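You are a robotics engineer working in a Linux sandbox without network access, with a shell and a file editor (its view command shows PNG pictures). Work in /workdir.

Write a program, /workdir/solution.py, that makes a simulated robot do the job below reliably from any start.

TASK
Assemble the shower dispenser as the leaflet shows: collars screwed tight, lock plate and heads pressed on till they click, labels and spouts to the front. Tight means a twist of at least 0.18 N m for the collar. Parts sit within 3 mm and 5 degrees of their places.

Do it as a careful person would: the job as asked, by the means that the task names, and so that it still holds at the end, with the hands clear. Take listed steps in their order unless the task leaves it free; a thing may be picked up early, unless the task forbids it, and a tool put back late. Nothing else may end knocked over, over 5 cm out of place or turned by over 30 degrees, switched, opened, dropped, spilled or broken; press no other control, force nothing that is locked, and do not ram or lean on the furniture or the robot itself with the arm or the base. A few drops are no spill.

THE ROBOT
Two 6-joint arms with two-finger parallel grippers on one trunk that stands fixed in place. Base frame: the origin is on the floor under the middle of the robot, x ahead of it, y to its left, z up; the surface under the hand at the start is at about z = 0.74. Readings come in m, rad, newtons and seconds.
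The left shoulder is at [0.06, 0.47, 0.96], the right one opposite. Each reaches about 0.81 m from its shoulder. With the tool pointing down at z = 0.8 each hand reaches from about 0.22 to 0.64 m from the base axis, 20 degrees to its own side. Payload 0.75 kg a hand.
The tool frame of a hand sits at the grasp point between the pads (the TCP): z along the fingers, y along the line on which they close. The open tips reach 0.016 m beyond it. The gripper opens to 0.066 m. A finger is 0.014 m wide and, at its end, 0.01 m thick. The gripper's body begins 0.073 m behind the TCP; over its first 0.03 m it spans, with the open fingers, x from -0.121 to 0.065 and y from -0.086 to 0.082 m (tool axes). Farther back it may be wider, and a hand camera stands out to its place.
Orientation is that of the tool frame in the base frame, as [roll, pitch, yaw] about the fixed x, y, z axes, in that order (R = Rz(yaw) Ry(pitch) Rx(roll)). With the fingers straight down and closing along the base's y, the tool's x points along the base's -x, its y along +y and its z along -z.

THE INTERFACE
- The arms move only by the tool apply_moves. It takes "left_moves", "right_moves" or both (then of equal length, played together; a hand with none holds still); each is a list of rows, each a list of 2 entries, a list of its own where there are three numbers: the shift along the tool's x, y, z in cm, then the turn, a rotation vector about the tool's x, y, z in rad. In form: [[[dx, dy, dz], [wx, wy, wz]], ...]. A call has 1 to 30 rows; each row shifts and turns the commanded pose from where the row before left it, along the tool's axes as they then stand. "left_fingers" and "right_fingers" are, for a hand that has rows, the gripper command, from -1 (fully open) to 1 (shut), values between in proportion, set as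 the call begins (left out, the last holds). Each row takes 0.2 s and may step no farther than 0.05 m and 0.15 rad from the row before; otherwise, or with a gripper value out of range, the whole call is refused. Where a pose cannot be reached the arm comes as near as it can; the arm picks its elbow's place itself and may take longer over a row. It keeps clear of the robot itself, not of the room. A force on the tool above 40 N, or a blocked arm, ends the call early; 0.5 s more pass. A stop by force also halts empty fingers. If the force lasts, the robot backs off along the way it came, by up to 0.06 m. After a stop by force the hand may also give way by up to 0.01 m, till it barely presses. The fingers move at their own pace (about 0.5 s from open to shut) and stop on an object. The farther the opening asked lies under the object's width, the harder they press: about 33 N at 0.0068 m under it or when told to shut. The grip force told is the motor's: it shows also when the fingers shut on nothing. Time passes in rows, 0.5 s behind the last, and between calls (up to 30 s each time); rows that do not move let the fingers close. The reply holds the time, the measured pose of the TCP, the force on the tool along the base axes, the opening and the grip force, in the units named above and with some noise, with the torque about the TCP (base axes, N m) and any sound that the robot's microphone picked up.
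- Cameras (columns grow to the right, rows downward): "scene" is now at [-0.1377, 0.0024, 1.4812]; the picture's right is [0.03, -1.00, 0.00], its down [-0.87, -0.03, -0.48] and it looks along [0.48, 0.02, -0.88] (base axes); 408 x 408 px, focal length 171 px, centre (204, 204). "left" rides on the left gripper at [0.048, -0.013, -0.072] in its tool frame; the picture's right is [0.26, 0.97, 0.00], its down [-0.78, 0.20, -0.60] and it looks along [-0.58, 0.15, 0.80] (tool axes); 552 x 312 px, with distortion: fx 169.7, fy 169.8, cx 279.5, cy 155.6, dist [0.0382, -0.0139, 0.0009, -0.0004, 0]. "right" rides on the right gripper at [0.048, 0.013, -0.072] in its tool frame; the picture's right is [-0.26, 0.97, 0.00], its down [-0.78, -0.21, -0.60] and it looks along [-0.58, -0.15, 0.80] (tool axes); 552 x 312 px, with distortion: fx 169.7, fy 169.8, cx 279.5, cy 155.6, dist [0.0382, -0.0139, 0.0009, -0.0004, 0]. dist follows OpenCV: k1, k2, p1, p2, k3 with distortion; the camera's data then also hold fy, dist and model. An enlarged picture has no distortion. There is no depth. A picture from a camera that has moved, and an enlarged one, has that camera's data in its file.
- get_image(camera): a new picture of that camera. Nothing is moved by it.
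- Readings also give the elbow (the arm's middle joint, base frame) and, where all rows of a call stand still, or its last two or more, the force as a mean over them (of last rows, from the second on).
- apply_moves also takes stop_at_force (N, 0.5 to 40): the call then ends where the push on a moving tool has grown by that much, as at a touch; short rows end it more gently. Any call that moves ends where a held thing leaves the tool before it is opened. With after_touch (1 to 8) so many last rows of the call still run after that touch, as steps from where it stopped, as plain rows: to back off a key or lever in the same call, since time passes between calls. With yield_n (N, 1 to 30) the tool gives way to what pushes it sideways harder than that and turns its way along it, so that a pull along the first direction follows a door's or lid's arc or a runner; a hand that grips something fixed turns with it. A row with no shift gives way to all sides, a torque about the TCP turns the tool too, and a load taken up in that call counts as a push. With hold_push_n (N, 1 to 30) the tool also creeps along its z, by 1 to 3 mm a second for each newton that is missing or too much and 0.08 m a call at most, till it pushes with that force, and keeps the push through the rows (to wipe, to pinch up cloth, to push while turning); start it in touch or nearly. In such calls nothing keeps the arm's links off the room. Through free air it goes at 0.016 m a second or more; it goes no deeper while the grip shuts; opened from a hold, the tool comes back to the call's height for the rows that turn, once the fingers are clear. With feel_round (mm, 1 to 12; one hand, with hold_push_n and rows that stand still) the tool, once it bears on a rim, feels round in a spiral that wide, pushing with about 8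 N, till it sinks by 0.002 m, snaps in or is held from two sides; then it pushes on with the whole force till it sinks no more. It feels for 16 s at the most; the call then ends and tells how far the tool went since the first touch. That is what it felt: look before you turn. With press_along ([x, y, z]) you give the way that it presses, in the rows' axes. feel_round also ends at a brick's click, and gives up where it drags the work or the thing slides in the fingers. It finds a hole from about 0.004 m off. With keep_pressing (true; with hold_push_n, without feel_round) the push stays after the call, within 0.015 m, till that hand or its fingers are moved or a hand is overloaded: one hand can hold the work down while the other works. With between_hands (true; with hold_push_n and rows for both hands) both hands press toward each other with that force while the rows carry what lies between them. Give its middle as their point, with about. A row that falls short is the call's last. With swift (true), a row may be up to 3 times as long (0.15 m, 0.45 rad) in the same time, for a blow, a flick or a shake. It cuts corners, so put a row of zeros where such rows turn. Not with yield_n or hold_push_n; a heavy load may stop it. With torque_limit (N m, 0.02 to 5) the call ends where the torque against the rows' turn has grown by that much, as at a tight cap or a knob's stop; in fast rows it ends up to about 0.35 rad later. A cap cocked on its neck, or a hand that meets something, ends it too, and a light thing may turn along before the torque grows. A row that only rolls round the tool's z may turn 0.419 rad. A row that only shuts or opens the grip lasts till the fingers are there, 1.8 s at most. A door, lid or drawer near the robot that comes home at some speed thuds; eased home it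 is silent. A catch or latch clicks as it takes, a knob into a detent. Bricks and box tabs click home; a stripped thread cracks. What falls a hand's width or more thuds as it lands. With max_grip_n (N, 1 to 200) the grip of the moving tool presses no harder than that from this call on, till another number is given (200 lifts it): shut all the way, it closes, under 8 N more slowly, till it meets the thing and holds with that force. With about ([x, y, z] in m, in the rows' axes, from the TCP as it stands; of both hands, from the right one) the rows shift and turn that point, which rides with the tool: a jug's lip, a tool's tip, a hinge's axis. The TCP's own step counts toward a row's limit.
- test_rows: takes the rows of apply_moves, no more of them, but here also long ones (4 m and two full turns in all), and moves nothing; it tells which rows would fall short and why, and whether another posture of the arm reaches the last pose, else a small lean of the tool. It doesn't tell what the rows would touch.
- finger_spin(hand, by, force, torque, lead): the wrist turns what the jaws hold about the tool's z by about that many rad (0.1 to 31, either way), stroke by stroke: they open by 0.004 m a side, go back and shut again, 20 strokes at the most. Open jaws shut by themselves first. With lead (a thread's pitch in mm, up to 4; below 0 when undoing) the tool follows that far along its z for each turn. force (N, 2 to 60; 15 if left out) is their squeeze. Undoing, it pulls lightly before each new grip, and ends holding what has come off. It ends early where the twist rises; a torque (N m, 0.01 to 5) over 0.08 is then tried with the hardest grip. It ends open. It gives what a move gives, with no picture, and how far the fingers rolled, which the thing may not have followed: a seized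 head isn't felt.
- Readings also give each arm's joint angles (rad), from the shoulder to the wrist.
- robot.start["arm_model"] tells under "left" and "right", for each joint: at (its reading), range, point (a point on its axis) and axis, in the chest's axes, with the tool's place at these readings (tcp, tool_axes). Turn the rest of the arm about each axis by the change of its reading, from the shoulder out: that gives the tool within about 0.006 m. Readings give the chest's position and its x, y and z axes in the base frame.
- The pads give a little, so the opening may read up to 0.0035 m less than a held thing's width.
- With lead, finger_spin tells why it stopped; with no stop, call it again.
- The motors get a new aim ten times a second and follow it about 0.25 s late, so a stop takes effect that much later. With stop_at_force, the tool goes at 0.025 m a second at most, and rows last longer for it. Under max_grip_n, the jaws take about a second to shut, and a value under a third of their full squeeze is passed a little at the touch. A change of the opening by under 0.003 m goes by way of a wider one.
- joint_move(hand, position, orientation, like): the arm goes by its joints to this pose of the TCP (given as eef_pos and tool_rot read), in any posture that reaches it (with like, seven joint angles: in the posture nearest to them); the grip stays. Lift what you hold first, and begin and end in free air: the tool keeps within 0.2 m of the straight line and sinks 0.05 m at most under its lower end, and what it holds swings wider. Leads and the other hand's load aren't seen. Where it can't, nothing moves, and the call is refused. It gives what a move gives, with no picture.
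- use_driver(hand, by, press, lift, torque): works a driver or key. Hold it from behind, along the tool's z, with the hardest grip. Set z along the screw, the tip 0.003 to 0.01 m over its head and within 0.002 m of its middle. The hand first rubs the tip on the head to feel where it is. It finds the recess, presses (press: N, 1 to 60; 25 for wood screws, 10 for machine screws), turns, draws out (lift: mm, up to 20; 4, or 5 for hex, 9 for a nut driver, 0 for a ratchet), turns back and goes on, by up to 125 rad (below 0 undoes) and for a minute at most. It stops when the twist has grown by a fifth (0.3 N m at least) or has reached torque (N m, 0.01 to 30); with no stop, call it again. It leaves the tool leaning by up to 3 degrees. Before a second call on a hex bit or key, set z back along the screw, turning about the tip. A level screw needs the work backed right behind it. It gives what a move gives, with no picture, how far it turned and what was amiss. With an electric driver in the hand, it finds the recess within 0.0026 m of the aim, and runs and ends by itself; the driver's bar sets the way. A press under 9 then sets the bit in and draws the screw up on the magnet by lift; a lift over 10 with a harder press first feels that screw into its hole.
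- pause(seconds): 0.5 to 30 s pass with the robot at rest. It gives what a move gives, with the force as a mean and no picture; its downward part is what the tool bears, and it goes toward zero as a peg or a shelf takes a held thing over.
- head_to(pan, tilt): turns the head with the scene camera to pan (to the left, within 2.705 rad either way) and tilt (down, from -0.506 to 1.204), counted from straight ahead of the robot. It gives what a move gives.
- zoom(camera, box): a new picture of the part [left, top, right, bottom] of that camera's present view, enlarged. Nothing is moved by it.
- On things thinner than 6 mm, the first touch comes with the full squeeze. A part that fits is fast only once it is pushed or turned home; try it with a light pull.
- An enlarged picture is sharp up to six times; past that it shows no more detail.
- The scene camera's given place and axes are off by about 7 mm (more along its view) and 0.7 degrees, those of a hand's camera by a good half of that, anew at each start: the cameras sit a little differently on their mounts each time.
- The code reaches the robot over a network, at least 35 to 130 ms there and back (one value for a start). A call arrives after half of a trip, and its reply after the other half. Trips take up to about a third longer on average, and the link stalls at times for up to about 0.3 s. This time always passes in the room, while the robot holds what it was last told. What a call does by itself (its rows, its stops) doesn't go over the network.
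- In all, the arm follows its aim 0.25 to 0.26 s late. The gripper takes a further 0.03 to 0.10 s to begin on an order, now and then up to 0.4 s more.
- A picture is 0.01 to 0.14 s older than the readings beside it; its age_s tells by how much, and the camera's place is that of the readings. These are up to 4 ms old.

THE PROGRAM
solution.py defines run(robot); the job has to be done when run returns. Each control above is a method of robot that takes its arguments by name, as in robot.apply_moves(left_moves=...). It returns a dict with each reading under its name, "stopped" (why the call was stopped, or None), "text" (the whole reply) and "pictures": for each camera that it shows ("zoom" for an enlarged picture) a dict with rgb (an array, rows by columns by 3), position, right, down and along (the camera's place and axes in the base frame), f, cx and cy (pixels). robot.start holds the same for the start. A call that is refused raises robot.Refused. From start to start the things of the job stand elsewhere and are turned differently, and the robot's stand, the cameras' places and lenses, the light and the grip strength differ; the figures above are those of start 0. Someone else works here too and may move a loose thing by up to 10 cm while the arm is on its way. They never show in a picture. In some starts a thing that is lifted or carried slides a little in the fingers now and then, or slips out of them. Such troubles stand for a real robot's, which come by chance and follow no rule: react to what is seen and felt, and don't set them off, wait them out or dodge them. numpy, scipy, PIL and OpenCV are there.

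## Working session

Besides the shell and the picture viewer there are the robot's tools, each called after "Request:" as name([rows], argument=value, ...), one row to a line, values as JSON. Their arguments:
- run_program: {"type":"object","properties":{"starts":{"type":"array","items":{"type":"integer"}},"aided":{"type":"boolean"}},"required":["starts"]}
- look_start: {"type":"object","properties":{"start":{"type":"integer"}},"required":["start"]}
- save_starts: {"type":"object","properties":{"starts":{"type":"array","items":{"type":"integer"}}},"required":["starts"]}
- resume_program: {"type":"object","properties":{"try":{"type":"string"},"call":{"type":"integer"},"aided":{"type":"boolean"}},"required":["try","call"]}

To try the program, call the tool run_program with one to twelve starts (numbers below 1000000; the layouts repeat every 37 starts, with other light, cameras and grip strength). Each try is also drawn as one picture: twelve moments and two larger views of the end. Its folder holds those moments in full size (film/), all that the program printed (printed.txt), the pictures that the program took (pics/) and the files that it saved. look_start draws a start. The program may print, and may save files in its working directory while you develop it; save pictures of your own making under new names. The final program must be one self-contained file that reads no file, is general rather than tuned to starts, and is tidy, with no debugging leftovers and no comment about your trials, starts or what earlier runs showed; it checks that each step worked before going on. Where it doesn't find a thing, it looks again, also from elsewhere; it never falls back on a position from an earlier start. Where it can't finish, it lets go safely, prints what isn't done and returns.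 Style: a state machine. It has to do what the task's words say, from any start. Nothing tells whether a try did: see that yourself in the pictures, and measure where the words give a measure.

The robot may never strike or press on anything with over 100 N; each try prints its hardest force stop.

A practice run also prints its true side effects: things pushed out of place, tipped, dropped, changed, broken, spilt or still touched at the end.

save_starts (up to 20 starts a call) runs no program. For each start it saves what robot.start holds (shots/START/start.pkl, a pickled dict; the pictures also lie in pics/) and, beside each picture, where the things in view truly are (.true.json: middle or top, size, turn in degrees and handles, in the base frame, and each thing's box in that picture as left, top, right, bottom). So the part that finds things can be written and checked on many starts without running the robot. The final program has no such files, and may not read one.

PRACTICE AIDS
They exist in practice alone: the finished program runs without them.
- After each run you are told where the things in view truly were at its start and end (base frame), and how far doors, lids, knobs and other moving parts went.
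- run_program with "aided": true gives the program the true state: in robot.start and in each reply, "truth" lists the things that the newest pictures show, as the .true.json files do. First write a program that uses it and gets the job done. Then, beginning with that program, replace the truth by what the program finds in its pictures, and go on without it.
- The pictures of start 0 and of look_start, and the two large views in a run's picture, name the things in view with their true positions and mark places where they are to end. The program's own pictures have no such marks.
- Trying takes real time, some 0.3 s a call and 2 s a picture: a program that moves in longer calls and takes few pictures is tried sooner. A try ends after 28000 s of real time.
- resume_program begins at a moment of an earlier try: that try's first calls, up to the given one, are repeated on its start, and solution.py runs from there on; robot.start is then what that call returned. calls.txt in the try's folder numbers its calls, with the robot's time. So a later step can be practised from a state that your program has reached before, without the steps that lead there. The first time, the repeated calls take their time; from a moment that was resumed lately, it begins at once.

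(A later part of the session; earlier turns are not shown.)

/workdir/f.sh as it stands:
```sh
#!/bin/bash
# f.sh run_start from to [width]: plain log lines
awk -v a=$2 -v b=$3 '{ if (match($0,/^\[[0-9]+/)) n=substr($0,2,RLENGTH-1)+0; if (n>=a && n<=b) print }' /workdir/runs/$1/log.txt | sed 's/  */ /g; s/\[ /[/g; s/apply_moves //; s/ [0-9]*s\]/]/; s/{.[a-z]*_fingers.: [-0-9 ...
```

```bash
cd /workdir && ./f.sh 039_start1035 715 830 170
```

```text
[715] l 1 F [-1.5 2.2 1.6] M -0.00 w 45.6 g 33 
[716] l 1 F [1.5 -0.9 -4.6] M 0.04 w 45.6 g 33 
[717] l 1 F [2.5 -0.6 -3. ] M 0.01 w 45.6 g 32 
[718] l 1 F [7.6 -8.8 -3.8] M -0.03 w 45.6 g 33 
[718] settle False [-2. 2.8 -0.7 0.8 0.4 0.4] -> [-0.2 0.5 0.6 0. 0. 0.1]
[720] LOOK 97 left tool [0.8 105.9 136.4] moved [-0.1 0.2 -0.2 -0.2 -0. -0. ] board 0.77 156 br [1.3 -1.4 0. ]
[720] plate cr 0.79 c[0.9 -0.9 127.1] yaw 0.0 lean 0.3 inhand [107.5 0.4 3.5 -4.7 0.3 -57.1]
[721] l 1 F [2.5 -2.2 3.8] M 0.02 w 45.6 g 33 
[721] glide True [0.1 0.1 -7.6 0.2 0.2 0. ] -> [-0.8 1.4 -2.6 0.3 0.5 0.1]
[722] l 1 F [1.7 -1.1 5.9] M 0.01 w 45.5 g 33 
[722] glide True [-0.8 1.4 -7.4 0.3 0.5 0.1] -> [-1. 1.6 -3.8 0.5 0.6 0.2]
[723] l 3 F [0.2 1. 8. ] M 0.03 w 45.5 g 33 
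[723] glide True [-1. 1.6 -9. 0.5 0.6 0.2] -> [-1.2 2.3 -4.7 0.7 0.4 -0.1]
[724] l 3 F [1.5 -1.2 -8.7] M 0.01 w 45.5 g 33 
[724] glide True [0. 0. 12.7 0. 0. 0. ] -> [-0.3 -0.6 0.9 -0. 0. -0.1]
[726] RELOCATED plate [-1.3 0.7 -3.8 0.1 2.6 0.3]
[726] LOOK 98 left tool [2.4 104.3 135.3] moved [-0. 0.1 0.1 -0.2 0.1 0. ] board 0.76 148 br [1.4 -1.4 0. ]
[726] plate cr 0.73 c[2.6 -2.9 132.5] yaw 0.0 lean 3.4 inhand [107.5 0.7 -1.8 -7.1 0.7 -56.9]
[727] l 1 F [-9.4 11.1 -0.8] M -0.01 w 45.5 g 33 
[728] l 1 F [-10.2 11.1 -2.3] M -0.02 w 45.5 g 34 
[729] l 1 F [10.6 -11. -2.3] M 0.03 w 45.5 g 34 
[730] l 1 F [8.2 -9.2 -4.3] M 0.04 w 45.5 g 33 
[731] l 1 F [0.6 -0.2 -7.5] M 0.01 w 45.5 g 33 
[732] l 1 F [11.1 -12. -2.6] M -0.02 w 45.5 g 33 
[733] l 1 F [9.5 -11.2 -4.5] M 0.01 w 45.5 g 32 
[733] settle True [-1.1 1. -4.8 3.3 0.7 0. ] -> [-0.1 -0.4 -0. 0. 0.1 0.1]
[735] LOOK 99 left tool [1.2 105.6 136.9] moved [-0.4 0.5 0.2 0. 0.2 0. ] board 0.76 150 br [1.5 -1.5 -0. ]
[735] plate cr 0.79 c[1.3 -1. 128.3] yaw 0.0 lean 0.3 inhand [107.2 0.7 -2. -7.4 0.6 -56.8]
[736] l 1 F [-8.8 10.9 -2.1] M -0.00 w 45.5 g 33 
[737] l 1 F [-8.6 10.7 -1.2] M 0.01 w 45.5 g 33 
[738] l 1 F [10.6 -12. -2. ] M -0.05 w 45.5 g 33 
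[739] l 1 F [12.1 -13.4 -2.4] M -0.01 w 45.5 g 33 
[740] l 1 F [2.7 -4.2 -5.7] M -0.01 w 45.5 g 33 
[741] l 1 F [-4.4 4.9 -0.4] M -0.00 w 45.5 g 33 
[742] l 1 F [-9.6 10.9 -1.7] M -0.02 w 45.5 g 33 
[743] l 1 F [3.1 -4.5 3.4] M -0.02 w 45.5 g 33 
[743] settle False [0.4 -1.2 -0.6 0.3 -0.1 -0. ] -> [-0.4 0.7 0. 0.3 0.2 0. ]
[745] LOOK 100 left tool [1.6 103.6 135.6] moved [-0.4 -0.2 -0.7 -0.1 0.2 0.1] board 0.75 150 br [1.5 -1.5 -0. ]
[745] plate cr 0.78 c[1.8 -3. 127.2] yaw 0.1 lean 0.5 inhand [107.2 0.7 -2.1 -7.4 0.5 -56.8]
[746] l 1 F [-7.5 9.6 -3.1] M 0.05 w 45.5 g 33 
[747] l 1 F [-2. 2. 0.] M 0.01 w 45.5 g 33 
[748] l 1 F [2.8 -4.5 1.4] M -0.05 w 45.5 g 33 
[749] l 1 F [4.5 -5. 2.6] M 0.01 w 45.5 g 33 
[749] settle True [-0.1 0.7 0.5 0.5 -0. -0.1] -> [-0.2 -0.4 0.1 0. -0. 0. ]
[750] l 1 F [2.3 -1.8 4.5] M -0.04 w 45.5 g 33 
[750] glide True [-0.2 -0.4 -8. 0. -0. 0. ] -> [0.4 0.4 -1.9 0.1 -0.3 0.1]
[751] l 1 F [-0.3 0.6 4.8] M 0.01 w 45.2 g 33 
[751] glide True [0.4 0.4 -7.8 0.1 -0.3 0.1] -> [0.6 0.5 -2.4 0.1 -0.3 -0. ]
[752] l 1 F [2.1 -2. 5.9] M -0.05 w 45.2 g 33 
[752] glide True [0.6 0.5 -5.8 0.1 -0.3 -0. ] -> [-0.1 1.2 -3.9 0.2 -0. 0.1]
[753] l 1 F [0.2 0.9 10.8] M 0.00 w 45.2 g 33 
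[753] glide True [-0.1 1.2 -7.5 0.2 -0. 0.1] -> [-0.7 0.6 -5.7 0.1 -0. 0.2]
[754] l 3 F [1.4 -1.2 -8.7] M -0.01 w 45.8 g 33 
[754] glide True [0. 0. 15.1 0. 0. 0. ] -> [1.2 -0.2 1.9 -0.4 -0.2 0.1]
[756] RELOCATED plate [-2. 0.9 -8.9 0.5 5.3 0.4]
[756] LOOK 101 left tool [1.1 104. 135.1] moved [-0. 0.1 0.1 -0.1 0.2 0. ] board 0.74 152 br [1.5 -1.5 -0. ]
[756] plate cr 0.86 c[1.2 -1.7 131. ] yaw 0.0 lean 3.3 inhand [105.8 0.2 -7.6 -10.8 -0. -56.3]
[757] l 1 F [-9.1 10.9 -1.1] M 0.04 w 45.8 g 33 
[758] l 1 F [-0.4 1.5 3.3] M -0.02 w 45.8 g 34 
[758] settle True [1. 1.4 -3.4 3.2 -0.9 -0.1] -> [0.1 0.1 -0.7 -0.1 0.2 0.1]
[760] LOOK 102 left tool [2.8 104.5 138. ] moved [0.6 -0.2 -0.4 -0.2 0. -0. ] board 0.78 170 br [1.6 -1.4 -0. ]
[760] plate cr 0.85 c[2.7 -1. 128.1] yaw -0.1 lean 0.3 inhand [105.9 0.2 -7.4 -10.6 0.1 -56.3]
[761] l 1 F [2.5 -2.3 4.5] M -0.03 w 45.8 g 33 
[762] l 1 F [3.2 -4.1 -4.8] M 0.01 w 45.8 g 34 
[763] l 1 F [9.9 -11.4 -2.9] M 0.01 w 45.8 g 33 
[764] l 1 F [-0.1 1. -8.5] M 0.00 w 45.8 g 33 
[765] l 1 F [0.3 0.1 -5.6] M -0.01 w 45.8 g 33 
[765] settle True [-0.4 0.7 -0.4 -0.1 0.3 0.1] -> [-0.3 0.1 -0.1 -0. -0. 0.1]
[766] l 3 F [2.2 -1.7 4.3] M 0.01 w 45.8 g 33 
[766] glide True [-0.6 0.1 -8. -0. -0. 0.1] -> [-0.4 1. -2.2 0.5 0.2 0.2]
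[767] l 1 F [2.5 -1.8 6.4] M -0.06 w 45.7 g 32 
[767] glide True [-0.4 1. -7.1 0.5 0.2 0.2] -> [-0.8 1.7 -2.9 0.6 0.3 0.3]
[768] l 3 F [0.8 -1.7 5.9] M -0.05 w 45.7 g 33 
[768] glide True [-0.8 1.7 -8.8 0.6 0.3 0.3] -> [-0.3 2.1 -3.7 0.8 0.6 0. ]
[769] l 3 F [0.6 -0.3 -8.3] M -0.02 w 45.1 g 33 
[769] glide True [0. 0. 13.5 0. 0. 0. ] -> [0.1 -0.6 0.9 -0. 0.2 -0.2]
[771] RELOCATED plate [-2. 0.8 -7.8 1.1 4.6 0.3]
[771] LOOK 103 left tool [2.3 103.7 135.4] moved [-0.2 0. 0.4 -0.2 0.2 -0. ] board 0.77 170 br [1.5 -1.4 -0. ]
[771] plate cr 0.74 c[1.8 -2.5 129.3] yaw -0.4 lean 1.7 inhand [106.2 1. -9.4 -11.2 0.1 -56.2]
[772] l 1 F [-9.1 11.2 -1.6] M -0.02 w 45.1 g 33 
[773] l 1 F [-9.6 11. -0.9] M -0.04 w 45.1 g 33 
[774] l 1 F [10.7 -13.5 -2.6] M -0.00 w 45.1 g 34 
[775] l 1 F [11. -12.3 -4.3] M -0.00 w 45.1 g 33 
[776] l 1 F [-8.3 9.6 -0.2] M -0.02 w 45.1 g 33 
[777] l 1 F [1.4 -3.2 4.7] M 0.00 w 45.1 g 33 
[778] l 1 F [1.5 -1.2 2. ] M 0.03 w 45.1 g 33 
[779] l 1 F [-9.6 10.8 -2.3] M 0.05 w 45.1 g 32 
[779] settle False [-1.2 1.3 -1.6 1.6 0.5 0.4] -> [1.3 -2. 2.9 -0.6 -0.3 0.2]
[781] LOOK 104 left tool [-0.2 106.8 135.5] moved [0.1 0.2 0.5 -0.2 0.1 -0. ] board 0.79 168 br [1.6 -1.4 -0. ]
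[781] plate cr 0.76 c[-0.7 1. 126. ] yaw -0.3 lean 0.5 inhand [106. 1. -9.7 -11.5 0.1 -56.1]
[782] l 1 F [-7.1 9.6 -0.8] M -0.03 w 45.1 g 32 
[783] l 1 F [-7.6 9.7 -1.5] M 0.09 w 45.1 g 33 
[784] l 1 F [1.7 -2.8 1.3] M 0.04 w 45.1 g 32 
[785] l 1 F [1.5 -3.2 3.5] M 0.05 w 45.1 g 33 
[785] settle True [1.3 -2.3 1.7 -0.1 -0.5 0.3] -> [-0.2 0.2 -0.2 0. 0.1 0. ]
[787] LOOK 105 left tool [0.8 104.5 136.7] moved [0. 0.2 -0.3 -0.1 0.1 0.1] board 0.79 168 br [1.6 -1.4 -0. ]
[787] plate cr 0.76 c[1. -1.2 127.8] yaw 0.0 lean 0.3 inhand [105.9 1. -9.9 -11.6 0. -56.1]
[787] TROUBLE Trouble('the plate does not go into its place') 
[787] STATE recover plate
[788] l 5 F [0.9 -0.4 -7.7] M 0.01 w 45.1 g 33 
[788] glide True [0. 0. 30. 0. 0. 0.] -> [1. 0.6 2.1 -0.3 0.1 -0.1]
[788] STATE survey plate
[789] l 8 F [13.5 -7.7 2.2] M 0.04 w 45.1 g 33 
[790] l 8 F [11.7 -0.4 5.3] M 0.01 w 45.1 g 33 
[791] l 8 F [5.5 3.6 5.4] M 0.08 w 45.1 g 33 
[791] arrived left [0.8 -0.8 0.2 0.4 0.3 0.1]
[798] SURVEY
[798] True False head cr 0.68 c[161.4 -300.5 9. ] yaw -153.9 lean 94.0 
[798] True False head cr 0.69 c[146.4 -214.7 22.4] yaw -1.4 lean 0.9 
[798] STATE carry plate
[799] l 8 F [-10.2 1.1 -6.1] M -0.05 w 45.1 g 33 
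[800] l 8 F [-11.1 6.1 -4.5] M -0.01 w 45.1 g 33 
[801] l 7 F [1.1 -1.4 4. ] M -0.02 w 45.1 g 33 
[801] arrived left [-2.1 0. -0.9 -0.5 0.3 -0.3]
[803] RELOCATED plate [-2.9 0. -8.9 0.9 5.6 -0.2]
[803] LOOK 106 left tool [5.4 105.6 171.8] moved [-0.4 0.7 -0.1 -0.4 -0.1 0. ] board 0.77 169 br [2.7 -1.1 -0.5]
[803] plate cr 0.86 c[6.4 1.1 163.8] yaw 0.6 lean 1.6 inhand [104.5 -0.3 -11.1 -12.9 -1.2 -55.8]
[804] l 1 F [-9.9 11.6 -2.7] M -0.00 w 45.1 g 33 
[805] l 1 F [11.5 -13.7 -1.7] M 0.01 w 45.1 g 33 
[805] settle True [-3.6 -1.9 -2.1 1.2 -0.9 -1.1] -> [-0.7 0.1 1.5 0. 0. 0. ]
[806] l 6 F [2.1 -2.7 5.1] M -0.02 w 45.1 g 33 
[806] glide True [-0.8 0.1 -32.4 0. 0. 0. ] -> [-0.2 0.1 -3.7 0.2 0. 0.3]
[808] LOOK 107 left tool [4.2 103.7 141.9] moved [0.4 0.4 0.3 -0.3 0.1 0.1] board 0.75 163 br [1.5 -0.7 -0.3]
[808] plate cr 0.87 c[2.7 -1. 132.7] yaw -0.8 lean 0.5 inhand [104.7 -0.2 -11.2 -12.8 -1. -55.8]
[809] l 1 F [2.3 -2.3 4.9] M 0.02 w 45.1 g 33 
[810] l 1 F [-4.3 5.8 -0.3] M -0.01 w 45.1 g 32 
[811] l 1 F [0.2 -1.1 -5.9] M 0.00 w 45.1 g 33 
[811] settle True [-1.2 0.6 -5. 0.4 0.2 0.6] -> [-0.4 -0. 1.3 -0.1 0.3 0.1]
[811] STATE put_in plate
[812] l 3 F [1.2 -1. 4.6] M -0.04 w 45.1 g 33 
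[812] glide True [-0.5 -0. -8.2 -0.1 0.3 0.1] -> [0.5 1.8 -1.2 0.3 -0. 0.1]
[813] l 1 F [1.1 -3.3 4.8] M -0.00 w 45.1 g 33 
[813] glide True [0.5 1.8 -7.5 0.3 -0. 0.1] -> [-0.2 1.3 -2.3 0.4 -0. 0.2]
[814] l 1 F [0.6 -1.9 6.9] M -0.03 w 45.1 g 32 
[814] glide True [-0.2 1.3 -5.3 0.4 -0. 0.2] -> [-0.4 1.5 -2.9 0.4 -0. 0.2]
[815] l 1 F [-0.3 -1.2 9.7] M -0.04 w 45.1 g 33 
[815] glide True [-0.4 1.5 -5.4 0.4 -0. 0.2] -> [-0.4 1.5 -5. 0.4 -0. 0.2]
[816] l 3 F [0.2 0. -8.3] M 0.01 w 45.1 g 33 
[816] glide True [0. 0. 15.3 0. 0. 0. ] -> [-0.7 -0.5 1.6 -0.4 -0.2 0.1]
[818] LOOK 108 left tool [3. 103.3 135.3] moved [0. 0.1 -0.1 -0.1 0. -0. ] board 0.77 163 br [1.4 -0.8 -0.3]
[818] plate cr 0.86 c[1.4 -1.7 124.9] yaw -1.0 lean 0.8 inhand [105.2 0.4 -10.7 -12.3 -0.1 -56. ]
[819] l 1 F [9.2 -11.7 -4.6] M 0.02 w 45.1 g 33 
[820] l 1 F [11.6 -14.3 -2.4] M -0.04 w 45.1 g 33 
[821] l 1 F [-8.8 9.4 -2.5] M 0.01 w 45.1 g 33 
[822] l 1 F [-8.2 11.2 -1.4] M 0.01 w 45.1 g 32 
[823] l 1 F [-9.8 12.8 -1.5] M 0.04 w 45.1 g 33 
[824] l 1 F [11.9 -13.3 -2.9] M -0.01 w 45.1 g 33 
[825] l 1 F [10. -11.3 -5. ] M 0.00 w 45.1 g 33 
[826] l 1 F [1. -2.2 -7.1] M 0.04 w 45.1 g 34 
[826] settle False [0. 1.1 2.7 -0.4 0.7 0.7] -> [1.4 -1.5 0.6 -0.3 -0.2 0.3]
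[828] LOOK 109 left tool [1.2 106. 137.4] moved [0.1 0. 0. -0.2 0.1 -0. ] board 0.77 164 br [1.3 -1. -0.2]
[828] plate cr 0.87 c[0.1 0.9 127.5] yaw -0.6 lean 0.3 inhand [105.3 0.4 -10.7 -12.3 -0. -56. ]
[829] l 1 F [-8.1 10.2 0.4] M 0.00 w 45.1 g 33 
[830] l 1 F [2. -1.9 2.6] M -0.00 w 45.1 g 33 
```

```bash
cd /workdir && cat src/e_models.py src/g_world.py
```

```text
# ---------------------------------------------------------------- what things look like (mm)
# The board's frame has its origin on the board under the bracket's middle; the dispenser's front faces -x.

BOARD = vec(-85, -390, 225, 390)
TABLE_Z = -10
POCKETS = {'green': 64, 'blue': 0, 'orange': -64}
POST_Y, POST_TOP = 108, 101
FLOOR, RIM, NECK_TOP = 8, 31.8, 106
RACK_X, RACK_YS, RACK_TOP = 170, (180, 240, 300), 94
PEG_X, PEG_YS, PEG_TOP = 160, (-215, -275, -335), 12
COLLAR_YS = (-195, -255, -315)
PLATE_REST = (165, -30, 14)


def board_shape():
    s = Shape(2.5)
    x0, y0, x1, y1 = BOARD + vec(6, 6, -6, -6)
    s.loop([(x0, y0, 0), (x1, y0, 0), (x1, y1, 0), (x0, y1, 0)])
    s.box((*BOARD[:2], TABLE_Z), (*BOARD[2:], -2), edges='')
    s.box((RACK_X - 25, 145.5, RACK_TOP - 7.3), (RACK_X + 25, 334.5, RACK_TOP), edges='tb')
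    for y in (145.5, 327.3):
        s.box((RACK_X - 25, y, 0), (RACK_X + 25, y + 7.2, RACK_TOP - 7.3), edges='v')
    for y in (-100, 40):
        s.box((130, y - 5, 0), (200, y + 5, PLATE_REST[2]), edges='tv')
    for y in PEG_YS:
        s.drum(PEG_X, y, 8.6, 0, PEG_TOP, edges='tv')
        s.drum(PEG_X, y, 3.5, PEG_TOP, 20, edges='')
    return s


def bracket_shape():
    s = Shape(2.0)
    s.box((-34.1, -119.3, 0), (34.1, 119.3, 7.8), edges='t')
    s.box((-28.5, -93.5, FLOOR), (28.5, 93.5, RIM), edges='tv')
    for y in POCKETS.values():
        s.loop([(-26, y - 26, RIM), (26, y - 26, RIM), (26, y + 26, RIM), (-26, y + 26, RIM)])
    for y in (-POST_Y, POST_Y):
        s.drum(0, y, 5.8, FLOOR, POST_TOP, edges='tv')
        s.drum(0, y, 2.9, POST_TOP, 108, edges='v')
        s.drum(0, y, 2.9, 108, 112, top=1.3, edges='tv')
    return s


def shelf_shape():
    """The robot's own base plate, in the base frame."""
    s = Shape(6.0)
    s.line((177, -450, 835), (177, 450, 835))
    s.box((-100, -750, 790), (177, 750, 835), edges='')
    return s


def leaflet_shape():
    s = Shape(5.0)
    foot, slope = vec(-96, 0, 0), vec(134, 0, 265)
    front = unit(np.cross(slope, Y))
    for share in (0, 0.47, 0.9, 1):
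        s.line(foot + share * slope - 205 * Y, foot + share * slope + 205 * Y, front, front)
    for y in (-210, -100, 0, 100, 210):
        s.line(foot + y * Y, foot + 0.9 * slope + y * Y, front, front)
    s.solid([corner + y * Y for corner in (foot, foot + slope, -foot) for y in (-210, 210)])
    return s


def bottle_shape():
    s = Shape(2.0)
    s.box((-25, -25, 0), (25, 25, 92), radius=3.9)
    s.drum(0, 0, 12, 92, NECK_TOP, edges='tv')
    s.ring(0, 0, NECK_TOP, 8.4, out=-1)
    return s


def pump_shape():
    s = Shape(1.0)
    s.drum(0, 0, 11.5, 0, 1.9, edges='tb')
    s.drum(0, 0, 5.95, 1.9, 19, edges='tv')
    s.drum(0, 0, 3.8, 19, 30.1, edges='tv')
    s.drum(0, 0, 3.8, 30.1, 32, edges='t', top=2.7)
    s.drum(0, 0, 7.5, -26.5, 0, edges='bv')
    s.drum(0, 0, 2.5, -88, -26.5, edges='bv')
    return s


def collar_shape():
    s = Shape(1.0)
    s.drum(0, 0, 15.95, 0, 16)
    s.ring(0, 0, 13, 15.95)
    s.ring(0, 0, 16, 6.7, out=-1)
    return s


def plate_shape():
    s = Shape(1.5)
    s.box((-23, -119, 0), (23, 119, 5))
    for y, r in [(y, 17.15) for y in POCKETS.values()] + [(-POST_Y, 3.3), (POST_Y, 3.3)]:
        s.ring(0, y, 5, r, out=-1)
    return s


def head_shape():
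    s = Shape(1.0, dark=True)
    s.drum(0, 0, 12.28, 10, 21, radius=1.7, edges='tv')
    s.ring(0, 0, 10, 12.28, -1)
    s.drum(0, 0, 7.74, 0, 10, edges='bv')
    s.ring(0, 0, 0, 3.9, -1, -1)
    s.box((-39.6, -4.06, 13), (-10, 4.06, 19.45), radius=0.3)
    return s


def finger_shape(side):
    """In the tool's axes, from the plane of the finger's pad."""
    s = Shape(1.0)
    inner, back, flank = -side * Y, unit(vec(0, 50 * side, 16.1)), unit(vec(50, 0, 12.1))
    for k in (-1, 1):
        s.line((5.55 * k, 0.42 * side, 16), (14.73 * k, 3.0 * side, -25), inner, flank * (k, 1, 1))
        s.line((5.55 * k, 1.85 * side, 16), (14.73 * k, 18.1 * side, -25), back, flank * (k, 1, 1))
        s.line((0, 1.6 * side, -2.75), (5.36 * k, 3.0 * side, -25), inner, inner)
    s.line((-5.55, 0.42 * side, 16), (5.55, 0.42 * side, 16), inner, Z)
    sections = ((5.55, 0.42, 1.85, 16), (16.7, 3.6, 21.7, -34), (30, 3.6, 50, -75))
    for pair in (sections[:2], sections[1:]):
        s.solid([(k * x, side * y, z) for x, *ys, z in pair for y in ys for k in (-1, 1)])
    return s
# ---------------------------------------------------------------- what is known of the table, kept up by looking

GOOD, FAIR, POOR = 0.55, 0.42, 0.27
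MAT_POINTS = np.array([(x, y, 0) for x in range(-70, 211, 14) for y in range(-370, 371, 14)]) * MM
LABEL_POINTS = np.array([(-25, y, z) for y in (-12, -4, 4, 12) for z in (42, 51, 64, 73)]) * MM
CORNERS = np.array(list(product((-1, 1), repeat=3)))
PLAIN_POINTS = np.array([(-25, y, z) for y in (-12, -4, 4, 12) for z in (12, 19, 26, 86)]) * MM
JOLTED = spread(3, 3, 2, 3, 3, 5)
SHOVED, SLIDING = spread(12, 12, 0.05, 0.05, 0.05, 5), spread(10, 15, 0.01, 0.001, 0.001, 1.2)


class Seat:
    """A place for a part, at a point (mm) of the bracket or of the part in the seat under it. The way in is straight
    down, with a halt to look and aim at each of the stations: a height over the seat, and the level of the part
    that has to be centred there. A part that is yet to be fastened rests higher by so much."""

    def __init__(self, bracket, name, kind, under, point, stations, rest=0):
        self.bracket, self.name, self.kind, self.under = bracket, name, kind, under
        self.point, self.stations, self.rest = vec(*point) * MM, np.array(stations) * MM, rest * MM
        self.part, self.done = None, False

    @property
    def on(self):
        return self.under.part if self.under else self.bracket

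    @property
    def pose(self):
        return frame(p=carry(self.on.pose, self.point)) @ spin(Z, heading(self.bracket.pose))

    def takes(self, thing):
        """Whether the seat is ready and meant for a part."""
        meant = thing.kind is self.kind and (self.kind is not BOTTLE or thing.name == self.name)
        return not self.part and self.on and meant

    def fill(self, thing):
        thing.attach(self.on)
        self.part, thing.seat = thing, self

    def middle(self):
        """The pose of the seat's part, on what is under it, in the middle of its play."""
        return frame(p=self.point) @ spin(Z, heading(self.part.local))

    def confirm(self):
        part, gain = self.part, PLAY @ np.linalg.inv(PLAY + 4 * self.part.doubt) * (not self.part.fast)
        part.local, part.doubt = nudged(self.middle(), gain @ offset(self.middle(), part.local)), PLAY / 2
        self.done = True

    def empty(self):
        self.part.attach(None)
        self.part.seat, self.part.fast = None, False
        self.part, self.done = None, False

    def misfit(self, thing):
        """How far a part is beside the seat, how far above it, and by how much it is turned."""
        away = offset(self.pose, thing.pose if thing.kind is BOTTLE else aligned(thing.kind, thing.pose, self.pose))
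        return length(away[:2]), away[2], length(away[3:])

    def yaw(self):
        return wrap(heading(self.part.pose) - heading(self.pose))

    def holds(self, thing):
        aside, above, askew = self.misfit(thing)
        return aside < 3.5 * MM and above < self.rest + 4.5 * MM and askew < 8 * DEG


def leaflet_steps(bracket):
    """The seats, step by step."""
    bottles = [Seat(bracket, colour + ' bottle', BOTTLE, None, (0, y, FLOOR), [(48, 0), (30, 0)])
               for colour, y in POCKETS.items()]
    pumps = [Seat(bracket, 'pump in the ' + under.name, PUMP, under, (0, 0, NECK_TOP), [(104, -88), (32, -26)])
             for under in bottles]
    collars = [Seat(bracket, 'collar on the ' + under.name, COLLAR, under, (0, 0, 96), [(50, 16), (21, 16)], 8)
               for under in bottles]
    plate = Seat(bracket, 'lock plate', PLATE, None, (0, 0, POST_TOP), [(58, 0), (24, 0)], 3)
    heads = [Seat(bracket, 'head on the ' + under.name, HEAD, under, (0, 0, 21.5), [(42, 0), (18, 0)], 3.5)
             for under in pumps]
    return [bottles, pumps, collars, [plate], heads]


class World:
    def __init__(self, robot):
        self.robot = robot
        self.arms = [Arm(robot, 'left'), Arm(robot, 'right')]
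        self.scene_camera = Body()
        self.board, self.bracket = Body(board_shape()), Body(bracket_shape())
        self.bracket.doubt = spread(0.5, 0.5, 0.01, 0.01, 0.01, 0.2)
        self.shelf, self.leaflet = Body(shelf_shape()), Body(leaflet_shape())
        self.things = ([Thing(BOTTLE, colour) for colour in POCKETS] + [Thing(PLATE, 'black')]
                       + [Thing(kind, colour) for kind, colour in ((PUMP, 'white'), (COLLAR, 'white'), (HEAD, 'black'))
                          for _ in POCKETS])
        self.steps = leaflet_steps(self.bracket)
        self.seats = sum(self.steps, [])
        self.mats, self.phantoms = {}, []

    def bodies(self, but=None):
        parts = [thing for thing in self.things if thing.found and thing is not but]
        return [self.board, self.bracket, self.shelf, self.leaflet] + parts

    def seat_under(self, thing):
        """The free seat in which a loose part seems to be, if any."""
        return next((seat for seat in self.seats if seat.takes(thing) and seat.holds(thing)), None)

    def borne_out(self, body, views, blockers):
        """Whether the views, if they show enough of it, agree with the place of a body and all that rides on it."""
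        share, count = support(views, [other for other in blockers if other.rides(body)], blockers)
        return count < 120 or share > 0.36 - 20 / count

    def picture(self, name, camera, whole=None, points=None):
        """A camera's whole picture, or the part of it around some points, enlarged."""
        if whole is None:
            return View(self.robot.get_image(camera=name)['pictures'][name], camera)
        uv = np.clip(whole.project(points), 0, whole.size)
        size = whole.size * np.clip(((uv.max(0) - uv.min(0)) / whole.size).max(), 1 / 6, 0.6)
        corner = np.clip((uv.max(0) + uv.min(0) - size) / 2, 0, whole.size - size)
        box = [int(v) for v in np.round(np.r_[corner, corner + size])]
        return View(self.robot.zoom(camera=name, box=box)['pictures']['zoom'], camera)

    def weigh_light(self, name, views, blockers):
        points = MAT_POINTS[views[0].sees(MAT_POINTS, blockers)]
        if len(points) > 25:
            self.mats[name] = np.median(sample(views[0].smooth, views[0].project(points)), 0)
        for view in views:
            view.mat = self.mats.get(name, self.mats['scene'])

    # ------------------------------------------------------------ through the scene camera

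    def find_board(self):
        """Sets the board's frame: where the scene camera and the arms stand in it."""
        fixed, camera = [self.board, self.bracket], self.scene_camera
        whole = self.picture('scene', camera)
        camera.local = whole.told
        view = self.picture('scene', camera, whole, np.array([(0.15, -0.5, 0.75), (0.15, 0.55, 0.75), (0.8, 0, 0.75)]))
        x, y = np.mgrid[0.15:0.6:0.006, -0.25:0.3:0.006].reshape(2, -1)
        _, board = likeliest(scan(view, fixed, shift(x, y, 0.75) @ spin(Z, yaw), 2.0) for yaw in fan(8, 4) * DEG)
        camera.local = inv(board) @ whole.told
        seek([view], fixed, fixed, camera, spread(8, 8, 8, 0.7, 0.7, 1.2))
        fit([view], fixed, fixed, {camera: (camera.local, spread(10, 10, 10, 1, 1, 1))})
        turned = spin(Z, heading(camera.local @ inv(whole.told)))
        base = frame(p=camera.local[:3, 3]) @ turned @ frame(p=-whole.told[:3, 3])
        self.shelf.local = base
        self.leaflet.local = shift(0.42, 0, TABLE_Z * MM)
        for arm in self.arms:
            arm.mount = base @ arm.shoulder
            arm.locate(arm.told)
        fit([view], [self.shelf], [], {self.shelf: (base, spread(8, 1, 1, 0.1, 0.1, 0.7))}, (5, 5, 4, 2, 1))
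        return self.borne_out(self.board, [view], fixed + [self.shelf])

    def follow_board(self, views):
        """Where the board has slid, moves all that does not stand on it the other way."""
        camera, blockers = self.scene_camera, self.bodies()
        start, before = camera.local, support(views, [self.board], blockers)[0]
        seek(views, [self.board], blockers, camera, SLIDING)
        fit(views, [self.board], blockers, {camera: (start, SLIDING)})
        if support(views, [self.board], blockers)[0] < before + 0.05:
            camera.local = start
        moved = camera.local @ inv(start)
        for body in [self.shelf, self.leaflet] + [t for t in self.things if t.parent is None and ground(t.centre) < 0]:
            body.local = moved @ body.local
        for arm in self.arms:
            arm.mount = moved @ arm.mount
            arm.locate(arm.told)

    def find_bracket(self, views):
        """Seeks the bracket, with what is on it, within a hand's breadth or two of where it was."""
        bracket, blockers = self.bracket, self.bodies()
        group, start = [body for body in blockers if body.rides(bracket)], bracket.local
        if not self.borne_out(bracket, views, blockers):
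            view, = self.scene_views([(-130, -250, 150, 250, 120)])
            x, y = np.mgrid[-0.13:0.13:0.004, -0.13:0.13:0.004].reshape(2, -1)
            _, bracket.local = likeliest(scan(view, group, shift(x, y) @ start @ spin(Z, yaw), 1.5)
                                         for yaw in fan(45, 3) * DEG)
        relocate(bracket, views, blockers, SHOVED / 9)
        fit(views, group, blockers, {bracket: (bracket.local, SHOVED / 25)})
        bracket.doubt = SHOVED / 100
        if not self.borne_out(bracket, views, blockers):
            bracket.local = start
            raise Trouble('the bracket is not to be seen')

    def find_leaflet(self):
        view, = self.scene_views([(280, -380, 520, 380, 280)])
        x, y = np.mgrid[0.3:0.56:0.005, -0.3:0.3:0.005].reshape(2, -1)
        _, pose = likeliest(scan(view, [self.leaflet], shift(x, y, TABLE_Z * MM) @ spin(Z, yaw), 2.0)
                            for yaw in fan(24, 3) * DEG)
        self.leaflet.local = pose
        fit([view], [self.leaflet], [], {self.leaflet: (pose, spread(4, 4, 0.2, 0.05, 0.05, 2))})

    def scene_views(self, patches):
        """The whole picture and an enlarged one for each patch (x0, y0, x1, y1, height in mm)."""
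        camera = self.scene_camera
        whole = self.picture('scene', camera)
        views = [self.picture('scene', camera, whole, MM * np.array(list(product((x0, x1), (y0, y1), (0, top)))))
                 for x0, y0, x1, y1, top in patches]
        if len(views) > 1:
            self.follow_board(views)
        fit(views, [self.board, self.bracket], self.bodies(), {camera: (camera.local, spread(3, 3, 3, 0.3, 0.3, 0.3))})
        self.weigh_light('scene', [whole] + views, self.bodies())
        return views

    def survey(self):
        """Finds everything that is not yet in its place. Tells whether the board is still where it was."""
        views = self.scene_views([(x0, y0, x0 + 240, y0 + 290, 70) for x0 in (-110, 120) for y0 in (-420, -140, 140)])
        if not self.borne_out(self.board, views, self.bodies()):
            return False
        self.find_bracket(views)
        loose = [t for t in self.things if t.parent is None]
        for thing in loose:
            if thing.found and credit(thing, views, self.bodies()) < 0.6 * min(thing.credit, GOOD):
                thing.found = thing.sure = False
        for thing in loose:
            if not thing.found:
                self.find(thing, views, thing.centre, 0.16)
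                if thing.credit < GOOD:
                    self.find(thing, views, vec(0.15, 0, 0), 0.65, (thing.credit, thing.local))
                thing.sure = thing.credit > 0.7 and lean(thing.pose) < 3 * DEG
        self.read_labels(views)
        return True

    # ------------------------------------------------------------ through either camera

    def find(self, thing, views, near, within, rival=None):
        """Seeks a part afresh: on its holders, in or on its seats and lying loose. A rival pose has to be beaten.
        What the scene camera takes for a part where a closer look has shown none counts for less."""
        kind, fingers = thing.kind, [f for arm in self.arms if views[0].camera is arm.camera for f in arm.fingers]
        blockers, results = self.bodies(but=thing) + fingers, [rival] if rival else []
        twins = [other.pose[:3, 3] for other in self.things if other in blockers and other.kind is kind]
        for home in kind.homes + [shift(z=seat.rest) @ seat.pose for seat in self.seats if seat.takes(thing)]:
            taken = any(length(twin - home[:3, 3]) < 10 * MM for twin in twins)
            if length(home[:3, 3] - near) < within + 0.1 and not taken:
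                merit, pose = on_holder(thing, views, blockers, home)
                results.append((merit + 0.08 if merit > FAIR else 0.5 * merit, pose))
        if rival or likeliest(results)[0] < 0.7:
            results += hunt(thing, views, blockers, near, within)
            for seat in self.seats:
                if seat.takes(thing) and length(kind.centre(seat.pose) - near) < 45 * MM:
                    results += perched(thing, views, blockers, seat.pose)
        for phantom in self.phantoms if not fingers else ():
            results = [(merit, pose) for merit, pose in results
                       if merit > GOOD or length(kind.centre(pose) - phantom) > 30 * MM]
        thing.credit, pose = likeliest(results)
        thing.found, thing.doubt = thing.credit > 0.25, spread(2, 2, 2, 2, 2, 2)
        if thing.found:
            pose = aligned(kind, pose, thing.local)
            thing.faces *= apart(kind, pose, thing.local) < 8 * MM
            thing.local = pose

    def read_labels(self, views, more=()):
        """Counts for each side of each bottle what speaks for the label being on it."""
        blockers = self.bodies() + list(more)
        bottles = [thing for thing in self.things if thing.kind is BOTTLE and thing.found and thing.sure]
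        for bottle, view, k in product(bottles, views, range(4)):
            face = bottle.pose @ spin(Z, k * np.pi / 2)
            sight = view.camera.pose[:3, 3] - carry(face, LABEL_POINTS.mean(0))
            facing = unit(sight) @ -face[:3, 0]
            if facing < 0.22 or facing * view.f[0] / length(sight) < 200:
                continue
            label, plain = (view.project(P[view.sees(P, blockers)])
                            for P in (carry(face, LABEL_POINTS), carry(face, PLAIN_POINTS)))
            if len(label) >= 5:
                colour = sample(tint(view, bottle.colour), label)
                if np.median(colour) > 0.6:
                    bottle.faces[k] -= 1
                elif colour.max() < 0.05 and len(plain):
                    bottle.faces[k] += np.sum(sample(tint(view, bottle.colour), plain) > 0.7) > max(2, 0.7 * len(plain))

    # ------------------------------------------------------------ through a hand's camera

    def calibrate(self, arm):
        """Finds how the camera sits on the hand, from where it sees the open fingers."""
        whole = self.picture(arm.side, arm.camera)
        arm.camera.local = nominal = inv(arm.told) @ whole.told
        points = carry(arm.tool.pose, np.array([(0, -48, 5), (0, 48, 5)]) * MM)
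        views = [whole, self.picture(arm.side, arm.camera, whole, points)]
        fingers = [Body(finger.shape, finger.local, arm.tool) for finger in arm.fingers]
        covariance = spread(4, 4, 4, 0.25, 0.25, 0.25)
        seek(views[:1], fingers, fingers, arm.camera, covariance)
        seek(views[1:], fingers, fingers, arm.camera, covariance / 25)
        fit(views, fingers, fingers, {arm.camera: (nominal, covariance)})
        arm.calibrated = support(views[1:], fingers, fingers)[0] > 0.7
        return arm.calibrated

    def look(self, arm, focus=(), points=None):
        """Takes a whole and an enlarged picture, and fits the tool's pose and the parts in focus to them."""
        whole = self.picture(arm.side, arm.camera)
        arm.read_camera(whole.told)
        tool, bracket, blockers = arm.tool, self.bracket, self.bodies() + arm.fingers
        expected, doubt = tool.local, arm.drift.doubt(arm.q) + spread(0.7, 0.7, 0.7, 0.3, 0.3, 0.3)
        things = [t for t in self.things if t in focus or (t.found and t.sure and not t.held)]
        marks, results = [self.board, bracket] + [t for t in things if t.sure and not t.held], []
        for wider in (1, 6, 30):
            tool.local = expected
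            seek([whole], marks, blockers, tool, wider * doubt)
            fit([whole], marks, blockers, {tool: (expected, 4 * wider * doubt)}, (1.4, 1.0))
            results.append((support([whole], marks, blockers)[0] - 0.05 * len(results), wider, tool.local))
            if results[-1][0] > GOOD:
                break
        _, wider, tool.local = max(results, key=lambda result: result[0])
        if points is None and focus:
            points = carry(focus[0].pose, focus[0].kind.hull)
        views = [whole]
        if points is not None:
            views.append(self.picture(arm.side, arm.camera, whole, (points[:, None] + 9 * MM * CORNERS).reshape(-1, 3)))
        self.weigh_light(arm.side, views, blockers)
        priors = {thing: thing.prior() for thing in things if thing.stirs(focus)}
        priors[bracket] = bracket.local, bracket.doubt + spread(0.3, 0.3, 0.01, 0.01, 0.01, 0.15)
        priors[tool] = expected, (3 + wider) * doubt
        before = {body: body.local for body in things + [bracket]}
        doubts = fit(views, [self.board, bracket] + things, blockers, priors)
        suspects = {t: t.doubt + (t.slipping(SLID) if t.held else JOLTED) for t in focus if not t.placed}
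        if not self.borne_out(bracket, [whole], blockers):
            suspects = {bracket: SHOVED}
        moved = {body: body.resting(wide) if body in things else (body.local, wide)
                 for body, wide in suspects.items() if relocate(body, views, blockers, wide)}
        if moved:
            doubts = fit(views, [self.board, bracket] + things, blockers, {**priors, **moved})
        if not (self.borne_out(self.board, [whole], blockers) and self.borne_out(bracket, [whole], blockers)):
            tool.local = expected
            for body, local in before.items():
                body.local = local
            raise Trouble('the %s camera does not show the board and the bracket where they were' % arm.side)
        for body in before:
            body.doubt = doubts.get(body, PLAY / 2)
        arm.drift.learn(arm.q, offset(forward(arm.q)[0], inv(arm.mount) @ tool.local), doubts[tool])
        arm.locate(arm.told)
        for thing in focus:
            thing.credit = credit(thing, views[-1:], blockers)
        self.read_labels(views[-1:], arm.fingers)
        return views
```

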